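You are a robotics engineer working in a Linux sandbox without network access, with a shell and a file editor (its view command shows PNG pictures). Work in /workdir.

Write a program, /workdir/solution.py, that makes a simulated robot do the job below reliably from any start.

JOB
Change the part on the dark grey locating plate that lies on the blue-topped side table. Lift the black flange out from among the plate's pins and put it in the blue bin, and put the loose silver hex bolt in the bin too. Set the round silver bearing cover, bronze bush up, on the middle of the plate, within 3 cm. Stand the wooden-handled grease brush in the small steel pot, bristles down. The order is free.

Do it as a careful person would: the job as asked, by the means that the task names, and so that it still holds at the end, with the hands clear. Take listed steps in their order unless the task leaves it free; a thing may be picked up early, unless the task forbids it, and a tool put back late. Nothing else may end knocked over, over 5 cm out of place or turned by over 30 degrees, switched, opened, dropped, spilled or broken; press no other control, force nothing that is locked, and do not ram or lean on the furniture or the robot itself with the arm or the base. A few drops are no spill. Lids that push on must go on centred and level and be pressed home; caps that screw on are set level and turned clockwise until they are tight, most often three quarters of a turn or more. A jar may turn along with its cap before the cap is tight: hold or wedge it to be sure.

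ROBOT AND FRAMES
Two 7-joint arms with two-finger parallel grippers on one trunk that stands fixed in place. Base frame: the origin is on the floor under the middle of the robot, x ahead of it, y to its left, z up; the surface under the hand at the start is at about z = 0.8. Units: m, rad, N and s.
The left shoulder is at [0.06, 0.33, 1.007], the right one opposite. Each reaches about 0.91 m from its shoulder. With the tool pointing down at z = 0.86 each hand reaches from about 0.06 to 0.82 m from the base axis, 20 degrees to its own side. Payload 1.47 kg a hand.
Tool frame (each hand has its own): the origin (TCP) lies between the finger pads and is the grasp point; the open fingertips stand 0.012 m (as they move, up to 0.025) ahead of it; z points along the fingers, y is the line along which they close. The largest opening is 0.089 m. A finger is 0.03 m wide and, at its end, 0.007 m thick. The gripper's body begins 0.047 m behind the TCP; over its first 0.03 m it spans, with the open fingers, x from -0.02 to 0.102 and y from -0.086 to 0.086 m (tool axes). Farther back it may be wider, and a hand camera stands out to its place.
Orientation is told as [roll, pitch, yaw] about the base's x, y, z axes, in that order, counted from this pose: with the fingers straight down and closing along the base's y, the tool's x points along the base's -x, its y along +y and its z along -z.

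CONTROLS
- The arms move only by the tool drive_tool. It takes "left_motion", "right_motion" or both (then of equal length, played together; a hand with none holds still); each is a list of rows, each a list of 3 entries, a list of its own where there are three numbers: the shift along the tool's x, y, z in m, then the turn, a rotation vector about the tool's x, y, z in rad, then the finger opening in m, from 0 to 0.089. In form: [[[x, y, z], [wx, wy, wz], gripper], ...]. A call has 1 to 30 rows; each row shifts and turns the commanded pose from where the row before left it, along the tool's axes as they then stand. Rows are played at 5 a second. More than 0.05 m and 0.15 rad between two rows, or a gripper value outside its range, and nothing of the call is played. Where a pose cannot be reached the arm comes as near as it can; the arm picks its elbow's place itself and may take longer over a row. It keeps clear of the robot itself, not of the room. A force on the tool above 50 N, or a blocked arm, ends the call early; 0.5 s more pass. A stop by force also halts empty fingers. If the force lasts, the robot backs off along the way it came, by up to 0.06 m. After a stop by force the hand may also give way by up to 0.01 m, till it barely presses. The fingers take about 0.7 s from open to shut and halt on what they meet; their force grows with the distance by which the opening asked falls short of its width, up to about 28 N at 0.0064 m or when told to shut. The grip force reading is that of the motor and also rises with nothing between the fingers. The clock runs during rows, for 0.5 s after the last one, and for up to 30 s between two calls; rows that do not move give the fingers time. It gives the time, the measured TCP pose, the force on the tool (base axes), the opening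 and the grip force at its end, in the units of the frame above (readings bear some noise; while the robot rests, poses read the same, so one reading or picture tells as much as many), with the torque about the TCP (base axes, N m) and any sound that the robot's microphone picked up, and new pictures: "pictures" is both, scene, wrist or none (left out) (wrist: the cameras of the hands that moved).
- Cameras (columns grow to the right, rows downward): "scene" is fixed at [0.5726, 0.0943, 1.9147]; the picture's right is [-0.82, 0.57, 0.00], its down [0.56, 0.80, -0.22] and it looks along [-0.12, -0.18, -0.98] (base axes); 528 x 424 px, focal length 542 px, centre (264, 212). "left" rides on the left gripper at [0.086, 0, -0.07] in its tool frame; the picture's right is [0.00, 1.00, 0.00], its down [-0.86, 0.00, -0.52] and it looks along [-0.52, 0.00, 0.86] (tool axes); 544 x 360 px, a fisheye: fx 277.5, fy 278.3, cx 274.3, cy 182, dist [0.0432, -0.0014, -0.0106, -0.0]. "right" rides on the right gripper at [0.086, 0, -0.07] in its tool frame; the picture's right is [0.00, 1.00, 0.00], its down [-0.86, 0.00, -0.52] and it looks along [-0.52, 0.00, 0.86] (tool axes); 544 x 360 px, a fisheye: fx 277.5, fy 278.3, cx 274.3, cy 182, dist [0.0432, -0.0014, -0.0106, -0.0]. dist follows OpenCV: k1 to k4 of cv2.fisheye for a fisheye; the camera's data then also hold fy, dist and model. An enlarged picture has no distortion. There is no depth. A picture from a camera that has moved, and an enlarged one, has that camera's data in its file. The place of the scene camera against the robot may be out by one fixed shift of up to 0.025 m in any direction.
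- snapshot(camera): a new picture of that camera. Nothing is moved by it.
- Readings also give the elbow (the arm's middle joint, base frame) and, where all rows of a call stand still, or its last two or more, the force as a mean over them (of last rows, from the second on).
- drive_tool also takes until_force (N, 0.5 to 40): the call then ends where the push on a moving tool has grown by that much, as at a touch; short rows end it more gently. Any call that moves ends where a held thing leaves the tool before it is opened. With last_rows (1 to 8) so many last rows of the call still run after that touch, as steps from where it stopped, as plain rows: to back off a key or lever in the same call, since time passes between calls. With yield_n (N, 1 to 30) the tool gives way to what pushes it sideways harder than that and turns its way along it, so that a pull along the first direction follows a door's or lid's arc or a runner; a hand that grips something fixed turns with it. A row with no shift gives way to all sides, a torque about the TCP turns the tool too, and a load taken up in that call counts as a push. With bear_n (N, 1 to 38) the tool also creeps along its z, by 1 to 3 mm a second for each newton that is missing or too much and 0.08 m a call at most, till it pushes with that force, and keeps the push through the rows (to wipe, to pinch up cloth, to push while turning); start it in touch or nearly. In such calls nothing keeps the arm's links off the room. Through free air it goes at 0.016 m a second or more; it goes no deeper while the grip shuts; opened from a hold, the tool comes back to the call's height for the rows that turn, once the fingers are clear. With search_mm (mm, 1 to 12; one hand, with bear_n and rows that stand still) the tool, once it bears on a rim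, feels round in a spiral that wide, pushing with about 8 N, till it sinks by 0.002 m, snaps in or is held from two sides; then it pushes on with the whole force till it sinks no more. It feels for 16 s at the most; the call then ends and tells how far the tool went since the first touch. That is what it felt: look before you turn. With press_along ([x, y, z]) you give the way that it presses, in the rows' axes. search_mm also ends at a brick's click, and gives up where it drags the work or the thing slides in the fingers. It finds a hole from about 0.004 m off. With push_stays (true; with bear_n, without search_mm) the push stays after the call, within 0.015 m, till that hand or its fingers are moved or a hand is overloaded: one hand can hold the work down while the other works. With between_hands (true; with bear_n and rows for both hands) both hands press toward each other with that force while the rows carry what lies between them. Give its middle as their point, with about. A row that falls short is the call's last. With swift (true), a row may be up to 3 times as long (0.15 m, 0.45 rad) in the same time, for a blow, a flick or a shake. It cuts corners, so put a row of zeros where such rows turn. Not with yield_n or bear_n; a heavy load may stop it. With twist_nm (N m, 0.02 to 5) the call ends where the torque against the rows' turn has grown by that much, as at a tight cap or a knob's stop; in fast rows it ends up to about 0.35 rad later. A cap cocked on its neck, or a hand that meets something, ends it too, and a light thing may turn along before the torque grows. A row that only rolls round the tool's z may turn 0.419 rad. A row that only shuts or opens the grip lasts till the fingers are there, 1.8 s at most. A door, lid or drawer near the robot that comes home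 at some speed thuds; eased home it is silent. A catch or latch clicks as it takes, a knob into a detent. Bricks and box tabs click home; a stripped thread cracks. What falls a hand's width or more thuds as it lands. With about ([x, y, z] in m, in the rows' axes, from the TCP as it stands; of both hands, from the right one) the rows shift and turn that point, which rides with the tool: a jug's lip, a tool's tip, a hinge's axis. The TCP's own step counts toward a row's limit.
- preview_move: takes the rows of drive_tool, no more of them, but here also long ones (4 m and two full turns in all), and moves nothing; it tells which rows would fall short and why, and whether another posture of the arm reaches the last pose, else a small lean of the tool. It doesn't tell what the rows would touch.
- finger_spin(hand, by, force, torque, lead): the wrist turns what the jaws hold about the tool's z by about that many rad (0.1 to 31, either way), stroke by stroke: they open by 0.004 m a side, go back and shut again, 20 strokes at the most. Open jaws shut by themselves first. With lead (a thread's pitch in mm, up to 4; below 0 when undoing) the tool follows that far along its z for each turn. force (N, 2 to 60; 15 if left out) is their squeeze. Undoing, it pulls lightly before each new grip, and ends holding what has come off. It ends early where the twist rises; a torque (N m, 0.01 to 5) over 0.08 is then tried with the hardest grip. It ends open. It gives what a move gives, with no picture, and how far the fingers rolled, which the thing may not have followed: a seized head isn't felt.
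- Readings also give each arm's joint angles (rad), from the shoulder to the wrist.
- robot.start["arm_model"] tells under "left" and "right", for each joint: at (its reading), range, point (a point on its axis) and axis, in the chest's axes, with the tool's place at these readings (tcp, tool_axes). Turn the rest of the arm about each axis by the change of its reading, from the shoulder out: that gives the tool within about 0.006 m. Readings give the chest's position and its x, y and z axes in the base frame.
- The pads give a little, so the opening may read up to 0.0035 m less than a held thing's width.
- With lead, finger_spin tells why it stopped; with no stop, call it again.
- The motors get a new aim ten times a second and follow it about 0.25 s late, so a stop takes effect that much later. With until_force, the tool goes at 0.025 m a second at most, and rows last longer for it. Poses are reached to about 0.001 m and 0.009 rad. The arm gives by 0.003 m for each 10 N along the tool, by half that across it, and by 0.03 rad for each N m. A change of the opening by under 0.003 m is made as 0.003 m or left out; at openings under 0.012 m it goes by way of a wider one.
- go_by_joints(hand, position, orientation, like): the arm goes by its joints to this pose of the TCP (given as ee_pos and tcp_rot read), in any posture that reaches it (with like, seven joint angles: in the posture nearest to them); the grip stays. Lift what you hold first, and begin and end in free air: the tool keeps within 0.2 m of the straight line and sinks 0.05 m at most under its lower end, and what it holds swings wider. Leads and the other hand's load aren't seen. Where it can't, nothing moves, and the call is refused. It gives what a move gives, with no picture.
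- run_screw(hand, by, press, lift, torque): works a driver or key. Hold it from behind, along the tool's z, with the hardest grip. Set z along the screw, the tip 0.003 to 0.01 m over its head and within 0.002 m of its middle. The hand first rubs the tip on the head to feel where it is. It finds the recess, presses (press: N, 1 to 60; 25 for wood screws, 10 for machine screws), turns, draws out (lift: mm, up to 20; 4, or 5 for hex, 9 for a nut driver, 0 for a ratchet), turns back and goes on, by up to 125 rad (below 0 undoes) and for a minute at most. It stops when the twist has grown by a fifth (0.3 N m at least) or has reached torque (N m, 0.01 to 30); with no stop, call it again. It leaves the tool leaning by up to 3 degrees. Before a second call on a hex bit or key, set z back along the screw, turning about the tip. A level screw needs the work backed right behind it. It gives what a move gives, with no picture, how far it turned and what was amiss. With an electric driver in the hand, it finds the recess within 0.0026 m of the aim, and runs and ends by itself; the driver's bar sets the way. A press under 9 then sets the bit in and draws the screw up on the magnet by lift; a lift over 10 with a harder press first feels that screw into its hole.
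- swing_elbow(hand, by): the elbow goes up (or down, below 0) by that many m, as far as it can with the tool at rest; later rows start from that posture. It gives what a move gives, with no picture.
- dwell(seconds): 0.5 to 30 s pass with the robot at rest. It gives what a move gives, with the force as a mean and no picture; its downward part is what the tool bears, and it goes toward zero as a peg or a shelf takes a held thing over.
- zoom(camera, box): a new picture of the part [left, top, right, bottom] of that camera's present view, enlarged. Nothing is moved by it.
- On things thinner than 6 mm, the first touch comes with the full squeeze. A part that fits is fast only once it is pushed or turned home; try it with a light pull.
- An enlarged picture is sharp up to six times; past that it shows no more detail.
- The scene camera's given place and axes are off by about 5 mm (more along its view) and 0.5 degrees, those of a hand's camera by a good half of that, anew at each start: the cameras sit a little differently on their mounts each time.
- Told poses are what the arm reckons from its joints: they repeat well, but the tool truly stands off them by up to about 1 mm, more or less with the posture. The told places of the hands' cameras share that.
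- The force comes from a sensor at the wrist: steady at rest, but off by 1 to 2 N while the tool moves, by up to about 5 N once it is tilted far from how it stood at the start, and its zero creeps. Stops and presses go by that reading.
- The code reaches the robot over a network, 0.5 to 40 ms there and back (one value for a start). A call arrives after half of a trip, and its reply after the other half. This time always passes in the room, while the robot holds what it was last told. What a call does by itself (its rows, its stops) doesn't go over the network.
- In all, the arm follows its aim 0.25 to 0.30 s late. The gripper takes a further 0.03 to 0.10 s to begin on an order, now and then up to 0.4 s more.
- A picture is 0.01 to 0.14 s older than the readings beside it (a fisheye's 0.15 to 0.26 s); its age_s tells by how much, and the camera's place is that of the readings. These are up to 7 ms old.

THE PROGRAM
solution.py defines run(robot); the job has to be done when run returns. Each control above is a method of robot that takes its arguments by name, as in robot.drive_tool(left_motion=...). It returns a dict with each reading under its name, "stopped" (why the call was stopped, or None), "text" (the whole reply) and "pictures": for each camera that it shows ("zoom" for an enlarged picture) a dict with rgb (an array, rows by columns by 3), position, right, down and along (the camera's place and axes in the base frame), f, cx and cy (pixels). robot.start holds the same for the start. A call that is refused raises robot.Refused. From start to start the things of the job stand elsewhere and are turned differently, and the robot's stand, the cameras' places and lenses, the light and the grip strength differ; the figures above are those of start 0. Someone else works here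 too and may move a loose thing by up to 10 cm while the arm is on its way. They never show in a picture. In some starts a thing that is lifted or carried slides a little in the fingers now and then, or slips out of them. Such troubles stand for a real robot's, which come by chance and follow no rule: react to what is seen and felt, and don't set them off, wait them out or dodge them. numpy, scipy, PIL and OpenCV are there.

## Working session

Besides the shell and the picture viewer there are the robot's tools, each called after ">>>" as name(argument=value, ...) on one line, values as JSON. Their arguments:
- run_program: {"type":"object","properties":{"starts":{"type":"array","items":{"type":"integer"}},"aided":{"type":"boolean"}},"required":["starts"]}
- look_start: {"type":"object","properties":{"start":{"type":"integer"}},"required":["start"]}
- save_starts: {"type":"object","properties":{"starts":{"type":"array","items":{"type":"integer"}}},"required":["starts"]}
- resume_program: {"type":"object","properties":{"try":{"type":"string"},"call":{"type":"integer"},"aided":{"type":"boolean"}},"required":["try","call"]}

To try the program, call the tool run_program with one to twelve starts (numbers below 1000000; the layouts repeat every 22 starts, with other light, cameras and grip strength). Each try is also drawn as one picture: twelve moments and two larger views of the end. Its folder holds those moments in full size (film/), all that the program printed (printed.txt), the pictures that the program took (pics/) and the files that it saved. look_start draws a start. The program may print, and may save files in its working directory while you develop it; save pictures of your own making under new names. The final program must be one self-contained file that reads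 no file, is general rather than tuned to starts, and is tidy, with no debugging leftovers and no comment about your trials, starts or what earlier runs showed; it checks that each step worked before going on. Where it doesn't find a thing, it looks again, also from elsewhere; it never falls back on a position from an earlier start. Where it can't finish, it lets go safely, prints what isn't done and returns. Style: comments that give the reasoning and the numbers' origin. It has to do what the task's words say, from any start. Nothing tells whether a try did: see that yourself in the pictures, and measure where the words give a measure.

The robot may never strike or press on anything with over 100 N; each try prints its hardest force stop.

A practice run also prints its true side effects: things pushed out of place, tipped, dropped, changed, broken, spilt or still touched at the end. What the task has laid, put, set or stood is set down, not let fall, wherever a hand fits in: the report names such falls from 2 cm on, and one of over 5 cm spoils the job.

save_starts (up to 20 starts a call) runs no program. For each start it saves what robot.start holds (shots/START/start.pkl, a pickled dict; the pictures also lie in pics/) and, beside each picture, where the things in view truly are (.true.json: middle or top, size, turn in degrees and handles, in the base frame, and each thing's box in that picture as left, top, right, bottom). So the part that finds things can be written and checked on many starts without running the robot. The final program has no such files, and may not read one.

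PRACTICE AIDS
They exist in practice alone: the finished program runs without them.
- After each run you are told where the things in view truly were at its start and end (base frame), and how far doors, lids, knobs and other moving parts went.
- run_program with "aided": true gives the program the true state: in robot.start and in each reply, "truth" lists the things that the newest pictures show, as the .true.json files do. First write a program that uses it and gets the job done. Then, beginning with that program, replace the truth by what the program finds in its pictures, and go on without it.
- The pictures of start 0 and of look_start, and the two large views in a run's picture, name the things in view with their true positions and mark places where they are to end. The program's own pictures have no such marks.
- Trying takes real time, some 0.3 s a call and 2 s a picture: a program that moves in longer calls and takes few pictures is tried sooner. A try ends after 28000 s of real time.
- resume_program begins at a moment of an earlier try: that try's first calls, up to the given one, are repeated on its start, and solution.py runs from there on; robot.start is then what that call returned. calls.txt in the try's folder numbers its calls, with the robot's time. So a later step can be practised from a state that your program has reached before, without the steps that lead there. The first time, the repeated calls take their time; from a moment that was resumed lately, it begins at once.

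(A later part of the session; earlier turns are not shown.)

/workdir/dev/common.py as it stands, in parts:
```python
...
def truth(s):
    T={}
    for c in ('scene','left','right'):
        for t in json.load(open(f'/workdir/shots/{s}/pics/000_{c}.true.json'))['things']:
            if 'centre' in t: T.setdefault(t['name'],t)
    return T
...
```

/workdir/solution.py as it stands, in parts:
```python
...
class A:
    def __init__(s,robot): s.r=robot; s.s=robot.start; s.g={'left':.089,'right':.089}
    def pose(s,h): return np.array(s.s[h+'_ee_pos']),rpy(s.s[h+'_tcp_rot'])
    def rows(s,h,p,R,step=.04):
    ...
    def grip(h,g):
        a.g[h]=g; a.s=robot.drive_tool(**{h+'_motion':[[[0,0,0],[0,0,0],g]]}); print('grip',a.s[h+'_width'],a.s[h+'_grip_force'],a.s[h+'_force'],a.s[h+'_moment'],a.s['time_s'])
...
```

View /workdir/view/g.png

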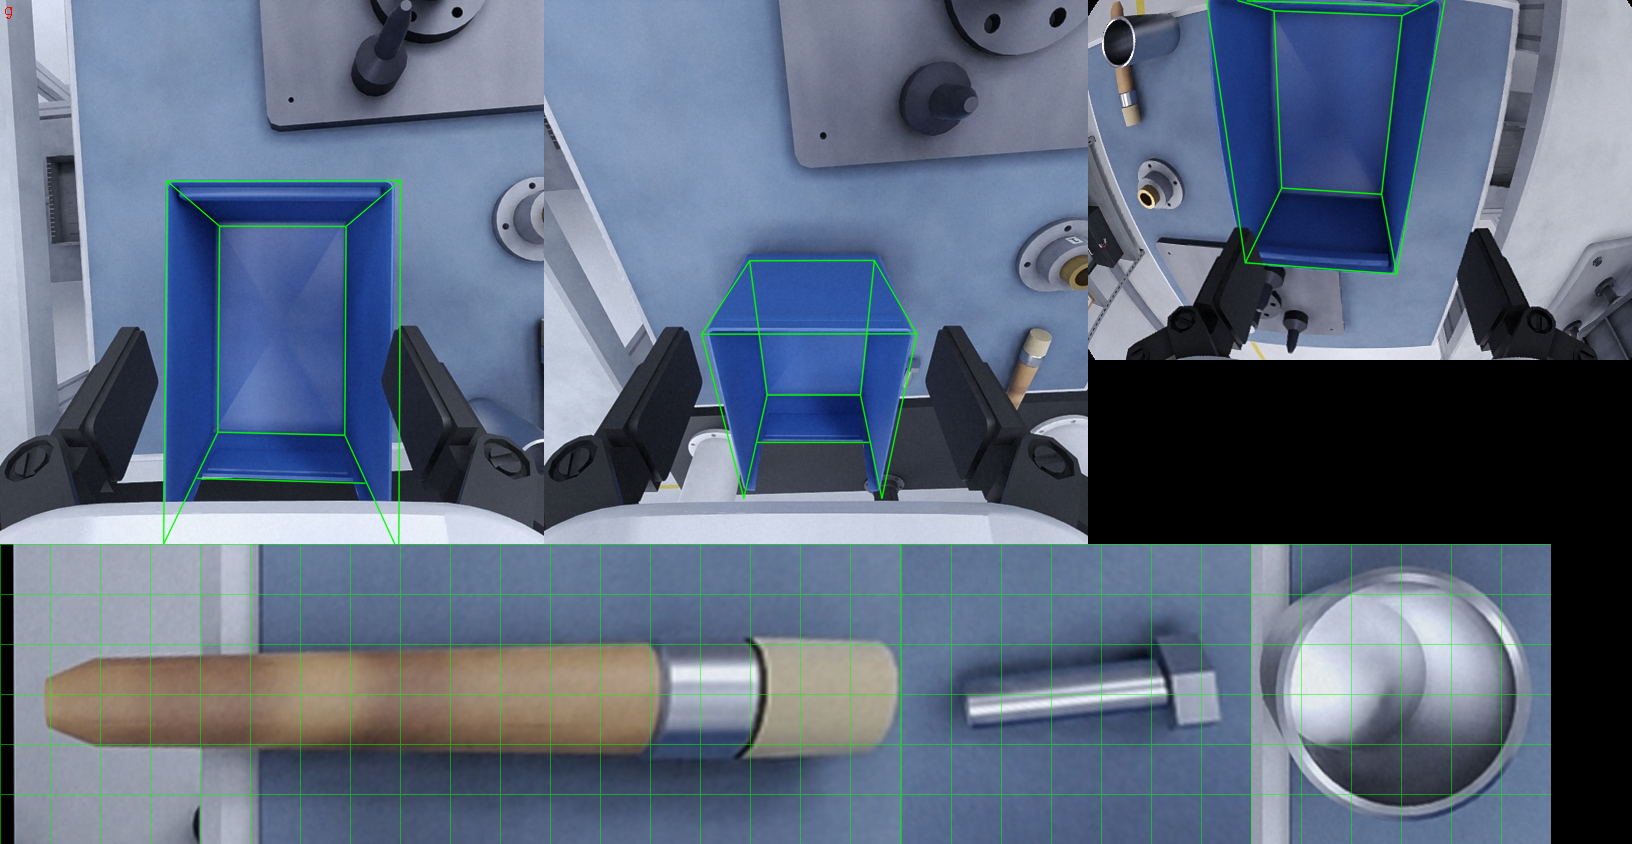

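```bash
mkdir -p /workdir/src; cd /workdir/src; cat > a_shapes.py <<'E'
"""Change the part on the locating plate and tidy away the bolt and the brush.

Each thing is known by its shape only; where it is comes from the pictures.
Each transfer runs: find, plan grip and set-down together, look again from close
by, grip, check, carry, look again, lower until it touches, let go, check.
Units are m, rad and N, in the robot's base frame unless a comment says otherwise.
"""
from collections import namedtuple

import cv2
import numpy as np
from scipy.spatial.transform import Rotation

# ---------------------------------------------------------------------------
# Shapes. Sizes were measured on close pictures of the parts and of the gripper.
# ---------------------------------------------------------------------------

UP = np.array([0.0, 0.0, 1.0])
TABLE_Z = 0.8                       # from the task
OPEN = 0.089                        # the gripper's largest opening

# Round things as outlines of (radius, height), standing the way they are to end.
PROFILE = {
    'flange': [(0.0125, 0), (0.056, 0), (0.056, 0.012), (0.024, 0.012), (0.024, 0.055),
               (0.02, 0.065), (0.0125, 0.065)],
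    'cover': [(0.0155, 0), (0.042, 0), (0.042, 0.008), (0.026, 0.008), (0.026, 0.03),
              (0.0155, 0.03), (0.0155, 0.044), (0.0105, 0.044)],
    'pot': [(0, 0), (0.0245, 0), (0.0255, 0.08), (0.0228, 0.08)],
    'brush': [(0, 0), (0.0108, 0), (0.012, 0.025), (0.011, 0.045), (0.0087, 0.155),
              (0.005, 0.165), (0, 0.165)],
    'bolt': [(0, 0), (0.009, 0), (0.009, 0.008), (0.005, 0.008), (0.005, 0.048), (0, 0.048)],
}
PLATE_HALF, PLATE_TOP = (0.125, 0.165), 0.014
PINS = [(0.055, -0.092), (-0.08, 0.054), (0.055, 0.074)]        # from the plate's middle
PIN_PROFILE = [(0.025, 0.014), (0.025, 0.034), (0.011, 0.05), (0.01, 0.078), (0.004, 0.092), (0, 0.092)]
# The bin's x runs from its low front wall to its back wall, which has a ledge inside.
BIN_HALF, BIN_FOOT = (0.1175, 0.0735), (0.114, 0.07)
BIN_TOP, BIN_LIP, BIN_FLOOR, BIN_WALL, BIN_LEDGE = 0.125, 0.063, 0.003, 0.003, 0.011


class Frame(namedtuple('Frame', 'p R')):
    """A place and the axes there (the columns of R)."""

    def apply(self, points):
        return np.asarray(points) @ self.R.T + self.p

    def inverse(self):
        return Frame(-self.R.T @ self.p, self.R.T)

    def __matmul__(self, other):
        return Frame(self.apply(other.p), self.R @ other.R)

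    @property
    def axis(self):
        return self.R[:, 2]


class Pose(namedtuple('Pose', 'p heading tilt')):
    """A tool pose with the fingers closing along a level line.

    heading is the compass direction of the camera's side of the tool; a positive tilt
    swings the fingers from straight down toward it, which raises the camera.
    """

    @property
    def frame(self):
        return Frame(self.p, turn('z', self.heading) @ turn('y', -self.tilt) @ np.diag([1.0, -1.0, -1.0]))

    def at_height(self, z):
        return self._replace(p=np.array([self.p[0], self.p[1], z]))


def turn(axis, angle):
    return Rotation.from_euler(axis, angle).as_matrix()


def wrap(angle):
    return (angle + np.pi) % (2 * np.pi) - np.pi


def unit(v):
    return v / (np.linalg.norm(v, axis=-1, keepdims=True) + 1e-12)


def bearing(v):
    return np.arctan2(v[..., 1], v[..., 0])


def level(angle):
    """The level unit vector at this bearing."""
    return np.stack([np.cos(angle), np.sin(angle), np.zeros_like(angle)], -1)


def apart(a, b):
    """The distance between two places as seen from above."""
    return float(np.hypot(a[0] - b[0], a[1] - b[1]))


def spaced(a, b, step):
    """Points from a to b, at most step apart."""
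    return np.linspace(a, b, int(np.ceil(np.linalg.norm(np.subtract(b, a)) / step)) + 1)


def revolve(profile, step):
    """Points on the surface of a round thing."""
    rings = [r * level(np.linspace(0, 2 * np.pi, int(2 * np.pi * r / step) + 2)) + z * UP
             for a, b in zip(profile, profile[1:]) for r, z in spaced(a, b, step)]
    return np.vstack(rings)


def block(low, high, step):
    """Points on the faces of a box."""
    grid = np.stack(np.meshgrid(*[spaced(a, b, step) for a, b in zip(low, high)]), -1).reshape(-1, 3)
    return grid[(np.isclose(grid, low) | np.isclose(grid, high)).any(1)]


def solid_parts(name, step):
    """A thing's surface as point sets, each about convex, without the faces that others stand on."""
    if name == 'plate':
        return [revolve(PIN_PROFILE, step) + [x, y, 0] for x, y in PINS]
    if name == 'bin':
        x, y = BIN_HALF
        return [block((-x, y - BIN_WALL, 0), (x, y, BIN_TOP), step),
                block((-x, -y, 0), (x, BIN_WALL - y, BIN_TOP), step),
                block((x - BIN_LEDGE, -y, 0), (x, y, BIN_TOP), step),
                block((-x, -y, 0), (2 * BIN_WALL - x, y, BIN_LIP), step)]
    profile = PROFILE[name]
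    return [revolve(pair, step) for pair in zip(profile, profile[1:])]


def by_opening(opening, values):
    """The finger linkage was measured at these four openings."""
    return float(np.interp(opening, [0.02, 0.045, 0.06, OPEN], values))


def finger_reach(opening):
    """How far the fingertips stand ahead of the TCP."""
    return by_opening(opening, [0.025, 0.0235, 0.021, 0.012])


def hand_parts(opening, step):
    """The gripper's surface in the tool frame, as convex point sets."""
    parts = [block((-0.022, -0.051, -0.08), (0.03, 0.051, -0.047), step),           # palm, thickening backward
             block((-0.03, -0.05, -0.11), (0.034, 0.05, -0.08), step),
             block((-0.038, -0.047, -0.15), (0.038, 0.047, -0.11), step),
             revolve([(0.04, -0.27), (0.04, -0.15)], step),                         # wrist
             block((-0.057, -0.016, -0.119), (-0.03, 0.016, -0.083), step),         # box on the back
             block([-0.013] * 3, [0.013] * 3, step) @ turn('y', -0.54).T + [0.091, 0, -0.083],   # camera
             spaced((0.035, 0, -0.12), (0.08, 0, -0.09), step)]                     # its stalk
    tip, half = finger_reach(opening), opening / 2
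    # The outer link runs from the finger's root out to a knuckle and back into the palm.
    knuckle = (0, by_opening(opening, [0.061, 0.072, 0.0775, 0.086]),
               by_opening(opening, [-0.044, -0.051, -0.056, -0.069]))
    link = np.vstack([spaced((0, half + 0.016, tip - 0.042), knuckle, step),
                      spaced(knuckle, (0, 0.05, knuckle[2] - 0.022), step), [(0, half, tip - 0.05)]])
    finger = [block((-0.015, half, tip - 0.05), (0.015, half + 0.007, tip), step),
              block((-0.012, half, tip - 0.05), (0.012, half + 0.014, tip - 0.011), step),
              np.vstack([link + [x, 0, 0] for x in spaced(-0.007, 0.007, step)])]
    return parts + finger + [part * [1, -1, 1] for part in finger]


E
cd ../dev; cat > t_bin.py <<'E'
exec(open('../src/a_shapes.py').read())
from scipy.spatial import cKDTree
B=np.vstack(solid_parts('bin',.001)); T=cKDTree(B)
H=np.vstack(hand_parts(.052,.003)); H=H[H[:,2]>-.16]
F=revolve(PROFILE['flange'][1:3],.004)
for h in (.048,.055,.06):
  for off in (0,.008):
    for t in (0,8,15,22,28,34,40):
        out=[]
        for psi in range(0,91,10):
            best=-1
            for lat in (-.003,0,.003,.006):
                c=np.array([.02,lat,.003]); P=Pose(c+h*UP+off*level(np.radians(psi)),np.radians(psi),np.radians(t))
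                Q=np.vstack([P.frame.apply(H),F+c]); Q=Q[Q[:,2]<.145]
                d=np.maximum(.0705-abs(Q[:,1]),Q[:,2]-.125).min()
                best=max(best,d)
            out.append(round(best*1000))
        print(h,off,t,out)
E
python3 t_bin.py
```

```text
0.048 0 0 [-4, -4, -2, 2, -1, -8, -9, -9, -9, -9]
0.048 0 8 [-4, -5, -2, 2, 4, 4, 4, 4, 4, 4]
0.048 0 15 [-4, -5, -3, 2, 5, 5, 0, -2, -3, -2]
0.048 0 22 [-4, -5, -3, -1, -1, -2, -7, -10, -11, -10]
0.048 0 28 [-4, -5, -4, -4, -7, -9, -14, -17, -18, -17]
0.048 0 34 [-4, -5, -6, -7, -12, -16, -21, -25, -25, -25]
0.048 0 40 [-4, -4, -7, -14, -17, -23, -29, -31, -33, -32]
0.048 0.008 0 [-4, -6, -2, 1, -4, -9, -9, -9, -9, -9]
0.048 0.008 8 [-4, -4, -2, 2, 4, 4, 4, 4, 4, 4]
0.048 0.008 15 [-4, -5, -3, 2, 7, 8, 6, 4, 3, 5]
0.048 0.008 22 [-4, -5, -3, 3, 3, 2, -2, -5, -5, -4]
0.048 0.008 28 [-4, -4, -2, 0, -2, -5, -9, -12, -13, -12]
0.048 0.008 34 [-4, -5, -3, -4, -8, -12, -17, -20, -21, -20]
0.048 0.008 40 [-4, -5, -4, -11, -14, -19, -24, -27, -29, -28]
0.055 0 0 [-4, -4, -2, 2, 1, -2, -2, -2, -2, -2]
0.055 0 8 [-4, -5, -2, 2, 8, 10, 8, 7, 7, 8]
0.055 0 15 [-4, -5, -3, 2, 6, 6, 2, -1, -2, 0]
0.055 0 22 [-4, -5, -3, -1, 0, -1, -6, -9, -9, -9]
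0.055 0 28 [-4, -5, -4, -4, -5, -7, -12, -15, -16, -15]
0.055 0 34 [-4, -5, -6, -6, -10, -13, -18, -22, -23, -22]
0.055 0 40 [-4, -4, -7, -10, -15, -20, -26, -29, -29, -29]
0.055 0.008 0 [-4, -6, -2, 1, -2, -2, -2, -2, -2, -2]
0.055 0.008 8 [-4, -4, -2, 2, 9, 11, 11, 11, 11, 11]
0.055 0.008 15 [-4, -5, -3, 2, 8, 8, 7, 5, 5, 6]
0.055 0.008 22 [-4, -5, -3, 3, 4, 4, 0, -3, -3, -3]
0.055 0.008 28 [-4, -4, -2, 0, -1, -3, -7, -10, -10, -10]
0.055 0.008 34 [-4, -5, -3, -3, -6, -10, -14, -17, -18, -18]
0.055 0.008 40 [-4, -5, -4, -7, -11, -17, -22, -24, -25, -24]
0.06 0 0 [-4, -4, -2, 2, 3, 3, 3, 3, 3, 3]
0.06 0 8 [-4, -5, -2, 2, 8, 12, 12, 12, 12, 12]
0.06 0 15 [-4, -5, -3, 2, 6, 7, 3, 3, 3, 3]
0.06 0 22 [-4, -5, -3, -1, 1, 0, -4, -6, -6, -6]
0.06 0 28 [-4, -5, -4, -4, -3, -5, -10, -13, -14, -13]
0.06 0 34 [-4, -5, -6, -6, -8, -12, -17, -20, -20, -20]
0.06 0 40 [-4, -4, -7, -9, -13, -18, -24, -26, -28, -26]
0.06 0.008 0 [-4, -6, -2, 1, 3, 3, 3, 3, 3, 3]
0.06 0.008 8 [-4, -4, -2, 2, 9, 13, 12, 12, 12, 12]
0.06 0.008 15 [-4, -5, -3, 2, 8, 9, 8, 6, 6, 7]
0.06 0.008 22 [-4, -5, -3, 3, 5, 5, 1, -1, -2, -1]
0.06 0.008 28 [-4, -4, -2, 0, 0, -1, -6, -8, -9, -8]
0.06 0.008 34 [-4, -5, -3, -2, -5, -8, -13, -15, -16, -15]
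0.06 0.008 40 [-4, -5, -4, -6, -9, -14, -19, -22, -23, -22]
```

```bash
cd /workdir/src; cat > c_plan.py <<'E'
# ---------------------------------------------------------------------------
# Planning: which grips and set-downs are in reach, and how much room each leaves.
# ---------------------------------------------------------------------------

HANDS = ('right', 'left')
# From the arm model: the wrist joint lies 0.247 behind the TCP and 0.076 beside the tool's
# axis; upper arm and forearm together span 0.649, of which a bent elbow may use 0.635.
WRIST_BACK, WRIST_ASIDE, ARM_SPAN = 0.247, 0.076, 0.635
NEAREST_WRIST = 0.23                # closer to the shoulder's column the arm folds onto itself
MOST_SPIN = 2.5                     # the last joint ends at 3.05; the rest is for the elbow's swing
MARGINS = (0.002, 0.004, 0.006, 0.008, 0.01, 0.014, 0.02)
HEADINGS = np.radians(np.arange(-180, 180, 10))

# Per thing: the width between the pads, the opening to come in with and the one to let go with
# (in the bin, 3 mm a side is all that the knuckles can spare).
Grip = namedtuple('Grip', 'width enter leave')
GRIP = {'flange': Grip(0.048, 0.072, 0.055), 'cover': Grip(0.052, 0.076, 0.066),
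        'brush': Grip(0.02, 0.045, 0.06), 'bolt': Grip(0.014, 0.04, 0.028)}

Option = namedtuple('Option', 'score room hand pose')


class HeightMap:
    """The top of everything on the table. The hand comes and goes straight up and down,
    so a pose that lies above this map can also be reached without touching anything."""

    CELL, CORNER, SIZE = 0.002, np.array([-0.1, -0.7]), (650, 700)

    def __init__(self, things, without=()):
        self.ground = np.full(self.SIZE, TABLE_Z, np.float32)
        tops = np.zeros(self.SIZE, np.float32)
        for name, (x, y), z in (('plate', PLATE_HALF, PLATE_TOP), ('bin', BIN_HALF, BIN_FLOOR)):
            if name in things:
                self._raise(self.ground, things[name].apply(block((-x, -y, z), (x, y, z), 0.0013)))
        for name, frame in things.items():
            if name not in without:
                self._raise(tops, frame.apply(np.vstack(solid_parts(name, 0.0013))))
        self.grown = []
        for margin in MARGINS:
            n = round(margin / self.CELL)
            disc = (np.hypot(*np.mgrid[-n:n + 1, -n:n + 1]) <= n + 0.01).astype(np.uint8)
            # Things are meant to touch the ground, so it gets no margin upward.
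            self.grown.append(np.maximum(cv2.dilate(self.ground, disc) - 0.002,
                                         cv2.dilate(tops, disc) + margin).ravel())

    def _cells(self, x, y):
        i = np.clip(((x - self.CORNER[0]) / self.CELL).astype(int), 0, self.SIZE[0] - 1)
        j = np.clip(((y - self.CORNER[1]) / self.CELL).astype(int), 0, self.SIZE[1] - 1)
        return i * self.SIZE[1] + j

    def _raise(self, heights, points):
        np.maximum.at(heights.ravel(), self._cells(points[:, 0], points[:, 1]), points[:, 2].astype(np.float32))

    def ground_at(self, places):
        places = np.asarray(places)
        return self.ground.ravel()[self._cells(places[..., 0], places[..., 1])].astype(float)

    def room(self, points, tilt, places, headings):
        """The largest margin that these tool points keep in each pose; 0 where they would touch."""
        points = Pose(np.zeros(3), 0.0, tilt).frame.apply(points)
        points = points[points[:, 2] + places[:, 2].min() < self.grown[-1].max()]
        points = points[np.argsort(points[:, 2])]
        underside = np.unique(np.round(points[:, :2] / 0.003), axis=0, return_index=True)[1]
        x, y, z = points[underside].T
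        room = np.zeros(len(places))
        for batch in np.array_split(np.arange(len(places)), len(places) // 300 + 1):
            c, s, p = np.cos(headings[batch, None]), np.sin(headings[batch, None]), places[batch]
            cells, heights = self._cells(p[:, :1] + c * x - s * y, p[:, 1:2] + s * x + c * y), p[:, 2:] + z
            for margin, grown in zip(MARGINS, self.grown):
                free = (heights > grown[cells]).all(1)
                batch, cells, heights = batch[free], cells[free], heights[free]
                room[batch] = margin
        return room


def strain(shoulder, tilt, places, headings):
    """About 0 for an easy pose, 1 at the edge of what the arm can do, infinite beyond."""
    along = np.sin(tilt) * level(headings) - np.cos(tilt) * UP
    back = places - WRIST_BACK * along - shoulder
    out = level(bearing(back))
    aside = unit(out - (out * along).sum(-1, keepdims=True) * along)
    span = np.linalg.norm(back - WRIST_ASIDE * aside, axis=-1)
    worst = np.maximum.reduce([(np.abs(wrap(headings - bearing(back))) / MOST_SPIN) ** 3,
                               1 + (span - ARM_SPAN) / 0.04,
                               1 + (NEAREST_WRIST - np.hypot(back[:, 0], back[:, 1])) / 0.08])
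    return np.where(worst <= 1, worst, np.inf)


def rank(shoulders, heights, points, tilt, places, headings, liking):
    """The usable poses as options, best first. Scores count in metres of room."""
    strains = {hand: strain(shoulder, tilt, places, headings) for hand, shoulder in shoulders.items()}
    usable = np.flatnonzero(np.isfinite(np.min(list(strains.values()), axis=0)))
    if not len(usable):
        return []
    room = heights.room(points, tilt, places[usable], headings[usable])
    liking = np.broadcast_to(liking, len(places))
    # The square root makes the first millimetres of room count most.
    options = [Option(np.sqrt(r * MARGINS[-1]) + liking[i] - 0.003 * s[i], r, hand, Pose(places[i], headings[i], tilt))
               for hand, s in strains.items() for i, r in zip(usable, room) if r > 0 and np.isfinite(s[i])]
    return sorted(options, key=lambda option: -option.score)


def lowest_fingertip(name, tilt):
    """How far under the TCP the lower corner of a finger lies when it holds this thing."""
    return finger_reach(GRIP[name].width) * np.cos(tilt) + 0.015 * abs(np.sin(tilt))


def grips(name, thing, heights):
    """Families of grips as (tilt, TCP places, headings, liking); within one, the thing sits alike in the hand."""
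    if name == 'flange':
        # The pads take the hub's upper 25 mm. That, and the TCP standing 6 mm past the hub's
        # axis, keeps the palm and the camera off the bin's walls.
        for tilt in np.radians([8, 14, 20, 27, 34, 42]):
            yield tilt, thing.p + 0.054 * UP + 0.006 * level(HEADINGS), HEADINGS, -0.004 * tilt
    elif name == 'cover':
        # By the boss, with the fingertips 3 mm over the disc; the bush slides, so it is left alone.
        for tilt in np.radians([10, 20, 28, 35, 42]):
            place = thing.p + (0.011 + lowest_fingertip(name, tilt)) * UP
            yield tilt, np.tile(place, (len(HEADINGS), 1)), HEADINGS, -0.004 * tilt
    else:
        # Lying things are taken across their length, the fingertips 1.5 mm over the ground. The
        # quarter turn that stands the brush up is shared between the grip and the set-down.
        ground = heights.ground_at(thing.apply([0, 0, PROFILE[name][-1][1] / 2]))
        if name == 'brush':
            ways = [(station, tilt, np.pi, -0.2 * abs(station - 0.11) - 0.005 * abs(tilt - 0.7))
                    for station in (0.11, 0.125) for tilt in np.radians([20, 30, 40, 50])]
        else:
            ways = [(0.016, tilt, side, -0.01 * tilt) for tilt in np.radians([0, 15, 30]) for side in (0, np.pi)]
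        for station, tilt, side, liking in ways:
            heading = np.array([bearing(thing.axis) + side])
            corner_ahead = finger_reach(0) * np.sin(tilt) - 0.015 * np.cos(tilt) if tilt else 0
            place = thing.apply([0, 0, station]) - 0.5 * corner_ahead * level(heading)
            place[:, 2] = ground + 0.0015 + lowest_fingertip(name, tilt)
            yield tilt, place, heading, liking


def goal_spots(name, things):
    """Where a thing may end, and the liking for each spot."""
    if name == 'cover':
        return things['plate'].apply([[0, 0, PLATE_TOP]]), np.zeros(1)
    if name == 'brush':
        return things['pot'].apply([[0, 0, 0.004]]), np.zeros(1)            # the pot's floor is 4 mm thick
    along, across = (0.036, 0.006) if name == 'flange' else (0.08, 0.02)
    x, y = [g.ravel() for g in np.meshgrid(np.linspace(-along, along, 9), np.linspace(-across, across, 5))]
    # The flange is best toward one end, which leaves the bolt a place on the floor.
    liking = 0.04 * np.abs(x) + 0.02 * x if name == 'flange' else -0.01 * np.abs(x)
    return things['bin'].apply(np.c_[x, y, np.full(len(x), BIN_FLOOR)]), liking - 0.1 * np.abs(y)


def set_downs(shoulders, heights, name, in_hand, tilt, spots, liking):
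    """Options for setting the held thing down on one of the spots."""
    if name != 'bolt':
        tilt = np.arctan2(in_hand.axis[0], -in_hand.axis[2])        # the tilt that stands it upright
    load = in_hand.apply(revolve(PROFILE[name], 0.003))
    tilted = Pose(np.zeros(3), 0.0, tilt).frame
    foot = tilted.apply(in_hand.apply([0, 0, 0.024 if name == 'bolt' else 0]))
    foot[2] = tilted.apply(load)[:, 2].min()
    offsets = foot[0] * level(HEADINGS) + foot[1] * level(HEADINGS + np.pi / 2) + foot[2] * UP
    points = hand_parts(GRIP[name].leave, 0.004) + ([] if name == 'brush' else [load])  # the brush goes into its pot
    return rank(shoulders, heights, np.vstack(points), tilt, (spots[:, None] - offsets).reshape(-1, 3),
                np.tile(HEADINGS, len(spots)), np.repeat(liking, len(HEADINGS)))


E
cat > d_arms.py <<'E'
# ---------------------------------------------------------------------------
# Moving the arms.
# ---------------------------------------------------------------------------

class Setback(Exception):
    """A step did not work out; the job looks around again and makes a new plan."""


class Arms:
    """Turns poses into drive_tool rows and keeps the newest readings."""

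    def __init__(self, robot):
        self.robot, self.readings = robot, robot.start
        chest = Frame(np.array(robot.start['chest position']), np.array(robot.start['chest axes']).T)
        self.shoulders = {hand: chest.apply(robot.start['arm_model'][hand]['point'][1]) for hand in HANDS}
        self.opening = {hand: OPEN for hand in HANDS}

    def frame(self, hand):
        axes = turn('xyz', self.readings[hand + '_tcp_rot']) @ np.diag([-1.0, 1.0, -1.0])
        return Frame(np.array(self.readings[hand + '_ee_pos']), axes)

    def pose(self, hand):
        p, axes = self.frame(hand)
        return Pose(p, bearing(axes[:, 1]) + np.pi / 2, np.arctan2(axes[2, 0], -axes[2, 2]))

    def width(self, hand):
        return self.readings[hand + '_width']

    def force(self, hand):
        return np.array(self.readings[hand + '_force'])

    def parking(self, hand):
        """Out to the side, where the arm neither hides the table nor hinders the other one."""
        heading = np.copysign(1.15, self.shoulders[hand][1])
        return Pose(self.shoulders[hand] + 0.33 * level(heading) + 0.1 * UP, 0.0, 0.0)

    def arc(self, hand, start, end):
        """Poses that swing the wrist round the shoulder, which stays in reach and
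        never takes the last joint through the gap in its range."""
        shoulder = self.shoulders[hand]

        def polar(pose):
            back = pose.p - WRIST_BACK * pose.frame.axis - shoulder
            return [np.hypot(*back[:2]), bearing(back), wrap(pose.heading - bearing(back)), pose.tilt, pose.p[2]]

        poses = []
        for radius, angle, spin, tilt, z in np.linspace(polar(start), polar(end), 7)[1:]:
            p = shoulder + radius * level(angle) + WRIST_BACK * np.sin(tilt) * level(angle + spin)
            poses.append(Pose(p, angle + spin, tilt).at_height(z))
        return poses

    def _rows(self, hand, frames):
        steps = [a.inverse() @ b for a, b in zip(frames, frames[1:])]
        return [[step.p.tolist(), Rotation.from_matrix(step.R).as_rotvec().tolist(), self.opening[hand]]
                for step in steps]

    def can_follow(self, hand, poses):
        rows = self._rows(hand, [self.frame(hand)] + [pose.frame for pose in poses])
        reply = self.robot.preview_move(**{hand + '_motion': rows})
        if 'would fall short' in reply['text']: print('   preview', reply['text'], poses[-1])  # DEV
        return 'would fall short' not in reply['text']

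    def follow(self, hand, poses, stride=0.04, **guard):
        """Go through the poses, stride per row at most. Gives the reason if the robot stopped early."""
        frames = [self.frame(hand)] + [pose.frame for pose in poses]
        # A row may turn 0.15 rad; turning slows along with the stride.
        costs = [max(np.linalg.norm(shift) / stride, np.linalg.norm(spin) / min(0.14, 4 * stride), 1e-6)
                 for shift, spin, _ in self._rows(hand, frames)]
        marks = np.r_[0, np.cumsum(costs)]
        # Short rows at both ends start and stop a load gently.
        count = int(np.ceil(marks[-1])) + (2 if marks[-1] > 0.5 else 0)
        ramp = np.minimum(np.minimum(np.arange(1, count + 1), np.arange(count, 0, -1)), 3)
        times = np.minimum(np.r_[0, np.cumsum(ramp)] / ramp.sum() * marks[-1], marks[-1])
        places = np.stack([np.interp(times, marks, c) for c in np.array([f.p for f in frames]).T], -1)
        axes = Slerp(marks, Rotation.from_matrix([f.R for f in frames]))(times).as_matrix()
        rows = self._rows(hand, [Frame(*pair) for pair in zip(places, axes)])
        for first in range(0, len(rows), 30):
            self.readings = self.robot.drive_tool(**{hand + '_motion': rows[first:first + 30]}, **guard)
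            if self.readings['stopped']:
                return self.readings['stopped']
        return None

    def set_fingers(self, hand, opening):
        self.opening[hand] = opening
        self.readings = self.robot.drive_tool(**{hand + '_motion': [[[0, 0, 0], [0, 0, 0], opening]] * 2})


E
sed -i 's/import Rotation$/import Rotation, Slerp/' a_shapes.py
cat > e_aided.py <<'E'
CRUISE_Z = TABLE_Z + BIN_TOP + 0.025
TARGET = {'flange':'bin','bolt':'bin','cover':'plate','brush':'pot'}
NAMES={'dark drive flange':'flange','parts bin':'bin','hex bolt':'bolt','bearing cover':'cover','dark locating plate':'plate','grease brush':'brush','brush pot':'pot'}
def from_truth(tr):
    T={}
    for t in tr:
        if t['name'] not in NAMES or 'centre' not in t: continue
        n=NAMES[t['name']]; c=np.array(t['centre']); yaw=np.radians(t['yaw']+90)
        if n in('plate','bin'): T[n]=Frame(np.array([c[0],c[1],.8]),turn('z',yaw))
        elif n in ('brush','bolt'):
            R=turn('z',yaw)@turn('y',-np.pi/2); T[n]=Frame(c-R[:,2]*t['size'][2]/2,R)
        else: T[n]=Frame(c-UP*t['size'][2]/2,np.eye(3))
    return T
class Spy:
    def __init__(s,r): s.r=r; s.start=r.start; s.Refused=r.Refused; s.truth={}; s.n=0; s.note(r.start,'start'); s.held=None
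    def note(s,rep,what):
        for t in rep.get('truth',[]):
            if t['name'] in NAMES and 'centre' in t:
                n=NAMES[t['name']]; o=s.truth.get(n); s.truth[n]=t
                if 'time_s' not in rep: continue
                if o and s.held and s.held[1]==n:
                    h=s.held[0]; F=Frame(np.array(rep[h+'_ee_pos']),turn('xyz',rep[h+'_tcp_rot'])@np.diag([-1.,1,-1]))
                    print('  #',s.n,rep['time_s'],'held',n,F.inverse().apply(t['centre']).round(3),t['tilt'],rep[h+'_ee_pos'],rep[h+'_width'],rep[h+'_force'],(rep['stopped'] or '')[:110])
                elif o and np.linalg.norm(np.subtract(o['centre'],t['centre']))>.0025: print('  #',s.n,rep['time_s'],'MOVED',n,o['centre'],o['yaw'],'->',t['centre'],t['yaw'],t['tilt'],rep['right_ee_pos'],rep['left_ee_pos'])
    def __getattr__(s,k):
        def f(**a):
            s.n+=1; rep=getattr(s.r,k)(**a); s.note(rep,k); return rep
        return f
class Job:
    def __init__(s,robot):
        s.robot=robot; s.arms=Arms(robot); s.look()
    def look(s): s.things=from_truth(s.robot.truth.values())
    def hover(s,pose,load=None):
        pts=np.vstack(hand_parts(0.02,0.02)+([] if load is None else [load]))
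        return pose.at_height(CRUISE_Z+pose.p[2]-pose.frame.apply(pts)[:,2].min())
    def route(s,hand,a,b,load=None):
        up=s.hover(a,load); up=up.at_height(max(up.p[2],a.p[2]))
        return [up]+[p.at_height(max(p.p[2],s.hover(p,load).p[2])) for p in s.arms.arc(hand,up,s.hover(b,load))]
    def spots(s,name,H,stage):
        if not stage: return goal_spots(name,s.things)
        x,y=[g.ravel() for g in np.mgrid[.4:.7:.02,-.15:.2:.02]]; P=np.c_[x,y,x*0]; P[:,2]=H.ground_at(P)
        return P[P[:,2]<.801],-.01*np.hypot(x-.5,y)[P[:,2]<.801]
    def plan(s,name,stage=False):
        H=HeightMap(s.things,[name]); out=[]; sp=s.spots(name,H,stage)
        for tilt,places,heads,like in grips(name,s.things[name],H):
            picks=rank(s.arms.shoulders,H,np.vstack(hand_parts(GRIP[name].enter,.004)),tilt,places,heads,like)
            if not picks: continue
            G=picks[0].pose.frame.inverse()@s.things[name]
            puts=set_downs({o.hand:s.arms.shoulders[o.hand] for o in picks},H,name,G,tilt,*sp)
            for h in HANDS:
                a=[o for o in picks if o.hand==h][:1]; b=[o for o in puts if o.hand==h][:1]
                if a and b: out.append((a[0].score+b[0].score,a[0],b[0],G))
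        out.sort(key=lambda o:-o[0])
        for sc,a,b,G in out:
            if name=='flange' and b.room<.006: continue
            load=G.apply(revolve(PROFILE[name],.01))
            if s.arms.can_follow(a.hand,s.route(a.hand,s.arms.pose(a.hand),a.pose)+[a.pose]+s.route(a.hand,a.pose,b.pose,load)+[b.pose]):
                print('plan',name,stage,a.hand,a.room,b.room,np.degrees([a.pose.heading,a.pose.tilt,b.pose.heading,b.pose.tilt]).round(),b.pose.p.round(3)); return a,stage
        if not stage and name=='flange': return s.plan(name,True)
        raise Setback('no plan')
    def go(s,h,poses,**k):
        st=s.arms.follow(h,poses,**k)
        if st: raise Setback(st)
    def transfer(s,name):
        A=s.arms
        for _ in range(3):
            s.look(); old=s.things[name]; a,stage=s.plan(name); h=a.hand; o=HANDS[1-HANDS.index(h)]
            if apart(A.pose(o).p,A.parking(o).p)>.02: s.go(o,A.arc(o,A.pose(o),A.parking(o)))
            A.opening[h]=GRIP[name].enter
            s.go(h,s.route(h,A.pose(h),a.pose)); s.robot.snapshot(camera=h); s.look()
            if apart(old.p,s.things[name].p)>.003: continue
            s.go(h,[a.pose.at_height(a.pose.p[2]+.06)],until_force=6); s.robot.snapshot(camera=h); s.look()
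            if apart(old.p,s.things[name].p)>.003: continue
            s.go(h,[a.pose],until_force=6); s.look()
            if apart(old.p,s.things[name].p)<.003: break
        s.robot.held=(h,name)
        A.set_fingers(h,0); G=A.frame(h).inverse()@s.things[name]; load=G.apply(revolve(PROFILE[name],.01))
        s.go(h,[s.hover(a.pose,load)],stride=.025); s.robot.snapshot(camera=h)
        for _ in range(3):
            s.look(); old=s.things[TARGET[name]]; H=HeightMap(s.things,[name])
            b=set_downs({h:A.shoulders[h]},H,name,G,a.pose.tilt,*s.spots(name,H,stage))[0]
            s.go(h,s.route(h,A.pose(h),b.pose,load),stride=.03); s.robot.snapshot(camera=h); s.look()
            if apart(old.p,s.things[TARGET[name]].p)<.003: break
        s.robot.snapshot(camera='scene')
        s.go(h,[s.hover(b.pose,load)])
        st=A.follow(h,[b.pose.at_height(b.pose.p[2]-.006)],stride=.01,until_force=4)
        print('set down',name,(A.pose(h).p-b.pose.p).round(4),A.force(h))
        s.robot.snapshot(camera=h)
        A.set_fingers(h,GRIP[name].leave); s.robot.held=None
        s.go(h,[s.hover(b.pose).at_height(max(s.hover(b.pose).p[2],b.pose.p[2]+.1))],stride=.02); s.robot.snapshot(camera=h)
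def run(robot):
    robot=Spy(robot); j=Job(robot); A=j.arms
    for h in HANDS: j.go(h,A.arc(h,A.pose(h),A.parking(h)))
    robot.snapshot(camera='scene')
    for name in ('flange','bolt','cover','brush'):
        try:
            j.transfer(name); j.look()
            if name=='flange' and apart(j.things['flange'].p,j.things['bin'].p)>.08: j.transfer(name)
        except Setback as e:
            print('SETBACK',name,e); print(A.readings['text'][-400:]); robot.dwell(seconds=1); robot.held=None
            for h in HANDS: robot.snapshot(camera=h)
            for h in HANDS: A.set_fingers(h,.06); A.follow(h,[A.pose(h).at_height(1.1)])
            robot.snapshot(camera='scene')
    for h in HANDS: A.follow(h,A.arc(h,A.pose(h),A.parking(h)))
    robot.snapshot(camera='scene')
E
cat a_shapes.py c_plan.py d_arms.py e_aided.py > ../solution.py; cd ../dev; cat > t_plan.py <<'E'
import common,time
exec(open('../solution.py').read())
class Fake:
    Refused=Exception
    def __init__(s,k):
        s.start=common.load(k); T=common.truth(k)
        if k+22<40: T={**common.truth(k+22),**T}
        s.start['truth']=list(T.values())
    def preview_move(s,**k): return {'text':''}
for k in range(22):
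    j=Job(Spy(Fake(k))); print('--',k)
    for n in TARGET:
        t=time.time()
        try: j.plan(n)
        except Exception as e: print(n,repr(e))
        if time.time()-t>2: print(time.time()-t)
E
python3 t_plan.py
```

```text
-- 0
plan flange False right 0.02 0.008 [20.  8. 40.  8.] [0.442 0.118 0.857]
bolt Setback('no plan')
cover Setback('no plan')
plan brush False left 0.008 0.02 [ 360.   40. -110.  -50.] [ 0.282 -0.103  0.931]
-- 1
plan flange False right 0.02 0.006 [20. 20. 30. 20.] [0.513 0.184 0.857]
plan bolt False left 0.02 0.008 [360.   0. -20.   0.] [0.528 0.212 0.831]
cover Setback('no plan')
plan brush False left 0.02 0.02 [ 360.   40. -120.  -50.] [ 0.581 -0.003  0.931]
-- 2
plan flange False right 0.02 0.008 [ 20.  14. -40.  14.] [0.459 0.108 0.857]
plan bolt False left 0.014 0.008 [360.   0. -80.   0.] [0.523 0.107 0.831]
cover Setback('no plan')
plan brush False left 0.02 0.02 [ 360.   40. -140.  -50.] [ 0.495 -0.147  0.931]
-- 3
plan flange False right 0.02 0.006 [20. 20. 20. 20.] [0.477 0.239 0.857]
plan bolt False left 0.02 0.008 [360.   0. -30.   0.] [0.457 0.182 0.831]
cover Setback('no plan')
plan brush False left 0.02 0.02 [360.  40.  50. -50.] [ 0.553 -0.04   0.931]
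-- 4
plan flange False right 0.02 0.006 [20. 20. 60. 20.] [0.528 0.243 0.857]
plan bolt False left 0.02 0.008 [360.   0. -70.   0.] [0.541 0.218 0.831]
cover Setback('no plan')
plan brush False left 0.02 0.02 [ 360.   40. -120.  -50.] [ 0.567 -0.022  0.931]
-- 5
plan flange False right 0.02 0.008 [20. 14. 90. 14.] [0.395 0.149 0.857]
bolt Setback('no plan')
cover Setback('no plan')
plan brush False left 0.02 0.02 [360.  40.  60. -50.] [ 0.544 -0.115  0.931]
-- 6
plan flange False right 0.02 0.008 [20.  8. 50.  8.] [0.441 0.212 0.857]
plan bolt False left 0.02 0.008 [360.   0. -80.   0.] [0.495 0.195 0.831]
cover Setback('no plan')
plan brush False left 0.02 0.02 [360.  40.  40. -50.] [ 0.523 -0.041  0.931]
-- 7
plan flange False right 0.02 0.008 [20. 14. 10. 14.] [0.481 0.189 0.857]
plan bolt False left 0.02 0.006 [180.   0. -90.   0.] [0.418 0.118 0.831]
cover Setback('no plan')
plan brush False left 0.02 0.02 [ 360.   40. -130.  -50.] [ 0.452 -0.114  0.931]
-- 8
plan flange False right 0.02 0.006 [20. 20. 60. 20.] [0.472 0.227 0.857]
plan bolt False left 0.02 0.006 [360.   0. -10.   0.] [0.553 0.239 0.831]
cover Setback('no plan')
plan brush False left 0.02 0.02 [ 360.   40. -130.  -50.] [ 0.555 -0.048  0.931]
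-- 9
plan flange True right 0.02 0.02 [20. 34. 90. 34.] [0.62  0.056 0.854]
plan bolt False right 0.02 0.006 [360.  15.  50.  15.] [0.498 0.163 0.834]
cover Setback('no plan')
plan brush False left 0.02 0.02 [ 360.   40. -120.  -50.] [ 0.52  -0.059  0.931]
-- 10
plan flange False right 0.02 0.006 [20. 20. 30. 20.] [0.518 0.172 0.857]
plan bolt False left 0.014 0.008 [360.   0. -20.   0.] [0.521 0.157 0.831]
cover Setback('no plan')
brush KeyError('pot')
-- 11
plan flange False right 0.02 0.006 [20. 20. 90. 20.] [0.517 0.164 0.857]
plan bolt False left 0.02 0.008 [360.   0.  40.   0.] [0.514 0.179 0.831]
cover Setback('no plan')
plan brush False left 0.02 0.02 [360.  40.  80. -50.] [ 0.609 -0.176  0.931]
-- 12
plan flange False right 0.02 0.008 [ 20.  14. 120.  14.] [0.448 0.19  0.857]
plan bolt False left 0.02 0.008 [360.   0. -20.   0.] [0.482 0.212 0.831]
cover Setback('no plan')
plan brush False left 0.02 0.02 [ 360.   40. -110.  -50.] [0.528 0.001 0.931]
-- 13
plan flange True right 0.02 0.02 [ 20.  27. -10.  27.] [ 0.566 -0.091  0.854]
plan bolt False left 0.02 0.006 [360.  15. -20.  15.] [0.482 0.165 0.834]
cover Setback('no plan')
plan brush False left 0.02 0.02 [360.  40.  30. -50.] [ 0.5   -0.01   0.931]
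-- 14
plan flange False right 0.02 0.008 [ 20.  14. 100.  14.] [0.396 0.177 0.857]
plan bolt False right 0.02 0.008 [360.   0.  70.   0.] [0.433 0.164 0.831]
cover Setback('no plan')
plan brush False left 0.02 0.02 [360.  40.  60. -50.] [ 0.562 -0.109  0.931]
-- 15
plan flange False right 0.02 0.008 [20. 14. 20. 14.] [0.463 0.163 0.857]
plan bolt False right 0.02 0.006 [180.   0.  40.   0.] [0.455 0.174 0.831]
cover Setback('no plan')
plan brush False left 0.02 0.02 [ 360.   40. -120.  -50.] [ 0.46  -0.055  0.931]
-- 16
plan flange False right 0.02 0.006 [ 20.  20. 120.  20.] [0.395 0.188 0.857]
bolt Setback('no plan')
cover Setback('no plan')
plan brush False left 0.02 0.02 [360.  40.  30. -50.] [ 0.47  -0.071  0.931]
-- 17
plan flange False right 0.02 0.008 [20. 14. 60. 14.] [0.543 0.21  0.857]
plan bolt False left 0.02 0.006 [180.   0. -20.   0.] [0.55  0.208 0.831]
cover Setback('no plan')
plan brush False left 0.02 0.02 [360.  40.  30. -50.] [0.483 0.006 0.931]
-- 18
plan flange True right 0.02 0.02 [10. 34. 40. 34.] [0.485 0.054 0.854]
plan bolt False left 0.02 0.006 [360.   0. -90.   0.] [0.423 0.229 0.831]
cover Setback('no plan')
plan brush False left 0.02 0.02 [360.  40.  60. -50.] [ 0.575 -0.005  0.931]
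-- 19
plan flange False right 0.02 0.006 [20. 20. 50. 20.] [0.451 0.251 0.857]
plan bolt False left 0.02 0.006 [360.  15. -10.  15.] [0.442 0.237 0.834]
cover Setback('no plan')
plan brush False left 0.02 0.02 [ 360.   40. -100.  -50.] [ 0.457 -0.015  0.931]
-- 20
plan flange True right 0.02 0.008 [20. 27. 30. 27.] [ 0.445 -0.067  0.854]
bolt Setback('no plan')
cover Setback('no plan')
plan brush False left 0.02 0.02 [ 360.   40. -130.  -50.] [ 0.523 -0.063  0.931]
-- 21
plan flange False right 0.02 0.006 [20. 20. 50. 20.] [0.541 0.229 0.857]
plan bolt False left 0.02 0.008 [360.   0. -90.   0.] [0.534 0.2   0.831]
cover Setback('no plan')
plan brush False left 0.02 0.02 [360.  40.  50. -50.] [ 0.561 -0.037  0.931]
```

```bash
cd /workdir/src; python3 - <<'E'
s=open('c_plan.py').read()
a=s.index("# Per thing: the width"); b=s.index("Option = ")
s=s[:a]+'''# A family of grips in which the thing sits alike in the hand. width is the thing's width
# between the pads, enter the opening to come in with and leave the one to let go with.
Grip = namedtuple('Grip', 'tilt places headings liking width enter leave')
'''+s[b:]
a=s.index("def lowest_fingertip"); b=s.index("def goal_spots")
s=s[:a]+'''def lowest_fingertip(width, tilt):
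    """How far under the TCP the lower corner of a 0.03 wide finger lies."""
    return finger_reach(width) * np.cos(tilt) + 0.015 * abs(np.sin(tilt))


def low_grip(spot, ground, heading, tilt, liking, width, enter, leave):
    """A grip on something that lies, with the fingertips 1.5 mm over the ground."""
    # Tilted fingers reach down with one corner only, so that corner goes toward the spot.
    corner = finger_reach(width) * np.sin(tilt) - 0.015 * np.cos(tilt) * np.clip(tilt / 0.7, -1, 1)
    place = spot - corner * level(heading)
    place[2] = ground + 0.0015 + lowest_fingertip(width, tilt)
    return Grip(tilt, place[None], np.array([heading]), liking, width, enter, leave)


def grips(name, thing, heights):
    """The ways to take hold of a thing."""
    ground, along = heights.ground_at(middle(name, thing)), bearing(thing.axis)
    if name == 'flange':
        # The pads take the hub's upper 25 mm. That, and the TCP standing 6 mm past the hub's axis,
        # keeps palm and camera off the bin's walls; there the knuckles can spare 3.5 mm a side to open.
        places = thing.p + 0.054 * UP + 0.006 * level(HEADINGS)
        for tilt in np.radians([8, 14, 20, 27, 34, 42]):
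            yield Grip(tilt, places, HEADINGS, -0.004 * tilt, 0.048, 0.072, 0.055)
    elif name == 'cover':
        # By the boss, with the fingertips 3 mm over the disc; the bush slides, so it is left alone.
        for tilt in np.radians([10, 20, 28, 35, 42]):
            places = np.tile(thing.p + (0.011 + lowest_fingertip(0.052, tilt)) * UP, (len(HEADINGS), 1))
            yield Grip(tilt, places, HEADINGS, -0.004 * tilt, 0.052, 0.076, 0.066)
    elif name == 'brush':
        # Leaning toward the bristles shares the quarter turn that stands the brush up between grip
        # and set-down. 0.11 from the bristles' end, the fingers stay over the 0.08 high pot.
        for station in (0.11, 0.125):
            for tilt in np.radians([20, 30, 40, 50]):
                liking = -0.2 * (station - 0.11) - 0.005 * abs(tilt - 0.7)
                yield low_grip(thing.apply([0, 0, station]), ground, along + np.pi, tilt, liking, 0.02, 0.042, 0.06)
    else:
        for side in (0, np.pi):
            for tilt in np.radians([0, 15, 30]):
                yield low_grip(thing.apply([0, 0, 0.012]), ground, along + side, tilt, -0.01 * tilt, 0.016, 0.038, 0.026)
            # End to end, leaning away, for a bolt that lies close along a wall.
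            for tilt in np.radians([-25, -12, 0, 20, 45]):
                yield low_grip(middle(name, thing), ground, along + side + np.pi / 2, tilt,
                               -0.006 - 0.006 * abs(tilt), 0.048, 0.068, 0.058)


def free_spots(things, name, heights):
    """Places to put a thing down between two grips, and the liking for each."""
    # Whatever lies between things that stand on the table is on the table too.
    x, y = PLATE_HALF
    outline = np.vstack([things['plate'].apply([[-x, y, 0], [-x, -y, 0], [x, y, 0], [x, -y, 0]])]
                        + [thing.p for thing in things.values()])[:, :2]
    hull = cv2.convexHull(outline.astype(np.float32))
    grid = np.mgrid[0.3:0.75:0.015, -0.35:0.35:0.015].reshape(2, -1).T
    grid = np.array([p for p in grid if cv2.pointPolygonTest(hull, tuple(p), True) > 0.015])
    others = np.vstack([thing.apply(np.vstack(solid_parts(other, 0.01)))
                        for other, thing in things.items() if other != name])
    gap = cKDTree(others[:, :2]).query(grid)[0]
    rim = grid[:, None] + (max(r for r, _ in PROFILE[name]) + 0.025) * level(HEADINGS)[:, :2]
    flat = heights.ground_at(rim).max(1) < TABLE_Z + 0.001
    # Open fingers need up to 0.1 around them; both arms reach well near (0.45, 0).
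    liking = 0.2 * np.minimum(gap, 0.1) - 0.02 * np.hypot(grid[:, 0] - 0.45, grid[:, 1]) - 0.02
    best = [i for i in np.argsort(-liking) if flat[i]][:25]
    return np.c_[grid[best], np.full(len(best), TABLE_Z)], liking[best]


'''+s[b:]
s=s.replace("def set_downs(shoulders, heights, name, in_hand, tilt, spots, liking):","def set_downs(shoulders, heights, name, in_hand, grip, spots, liking):")
s=s.replace("""    if name != 'bolt':
        tilt = np.arctan2(in_hand.axis[0], -in_hand.axis[2])        # the tilt that stands it upright
""","""    # The bolt is laid down as it lay; the others get the tilt that stands them upright.
    tilt = grip.tilt if name == 'bolt' else np.arctan2(in_hand.axis[0], -in_hand.axis[2])
""").replace("GRIP[name].leave","grip.leave")
open('c_plan.py','w').write(s)
s=open('a_shapes.py').read()
s=s.replace("from scipy.spatial.transform","from scipy.spatial import cKDTree\nfrom scipy.spatial.transform")
s=s.replace("def by_opening",'''def middle(name, thing):
    return thing.apply([0, 0, PROFILE[name][-1][1] / 2]) if name in PROFILE else thing.p


def by_opening''')
open('a_shapes.py','w').write(s)
s=open('e_aided.py').read()
a=s.index("        x,y=[g.ravel()"); b=s.index("    def plan(")
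s=s[:a]+"        return free_spots(s.things,name,H)\n"+s[b:]
s=s.replace("for tilt,places,heads,like in grips","for g in grips").replace("hand_parts(GRIP[name].enter,.004)),tilt,places,heads,like","hand_parts(g.enter,.004)),*g[:4]").replace("G,tilt,*sp","G,g,*sp").replace("b[0],G))","b[0],G,g))").replace("for sc,a,b,G in","for sc,a,b,G,g in").replace("if name=='flange' and b.room<.006","if not stage and min(a.room,b.room)<.006").replace("return a,stage","return a,stage,g").replace("if not stage and name=='flange'","if not stage").replace("a,stage=s.plan","a,stage,g=s.plan").replace("GRIP[name]","g").replace("G,a.pose.tilt,","G,g,").replace("if name=='flange' and apart(j.things['flange'].p,j.things['bin'].p)>.08: j.transfer(name)","if st: j.transfer(name)").replace("            j.transfer(name); j.look()","            st=j.transfer(name); j.look()").replace("stride=.02); s.robot.snapshot(camera=h)\n","stride=.02); s.robot.snapshot(camera=h)\n        return stage\n")
s=s.replace("def run(robot):\n","def run(robot):\n    import sys; sys.stdout=open('log.txt','w',buffering=1)\n")
open('e_aided.py','w').write(s)
E
cat a_shapes.py c_plan.py d_arms.py e_aided.py > ../solution.py; cd ../dev; sed -i 's/for k in range(22)/for k in (0,5,9,13,16,18,20)/; s/for n in TARGET/for n in ("flange","bolt")/' t_plan.py; python3 t_plan.py
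```

```text
-- 0
plan flange False right 0.02 0.008 [20.  8. 40.  8.] [0.442 0.118 0.857]
plan bolt True right 0.002 0.02 [450.   0.  30.   0.] [ 0.405 -0.05   0.826]
-- 5
plan flange False right 0.02 0.008 [20. 14. 90. 14.] [0.395 0.149 0.857]
plan bolt False right 0.006 0.006 [450.   0. 120.   0.] [0.357 0.132 0.829]
-- 9
plan flange True right 0.02 0.02 [20. 34.  0. 34.] [ 0.621 -0.125  0.854]
plan bolt False right 0.02 0.006 [360.  15.  50.  15.] [0.497 0.162 0.834]
-- 13
plan flange True right 0.02 0.02 [20. 27. 10. 27.] [ 0.576 -0.094  0.854]
plan bolt False left 0.02 0.006 [360.  15. -20.  15.] [0.481 0.165 0.834]
-- 16
plan flange False right 0.02 0.006 [ 20.  20. 120.  20.] [0.395 0.188 0.857]
plan bolt True left 0.014 0.02 [270. -12. -30. -12.] [0.555 0.04  0.829]
-- 18
plan flange True right 0.02 0.02 [10. 34. 30. 34.] [0.5   0.073 0.854]
plan bolt False left 0.02 0.008 [360.   0. -90.   0.] [0.423 0.225 0.831]
-- 20
plan flange True right 0.02 0.008 [20. 27.  0. 27.] [ 0.456 -0.08   0.854]
plan bolt True left 0.014 0.02 [ 270.  -25. -100.  -25.] [ 0.435 -0.066  0.831]
```

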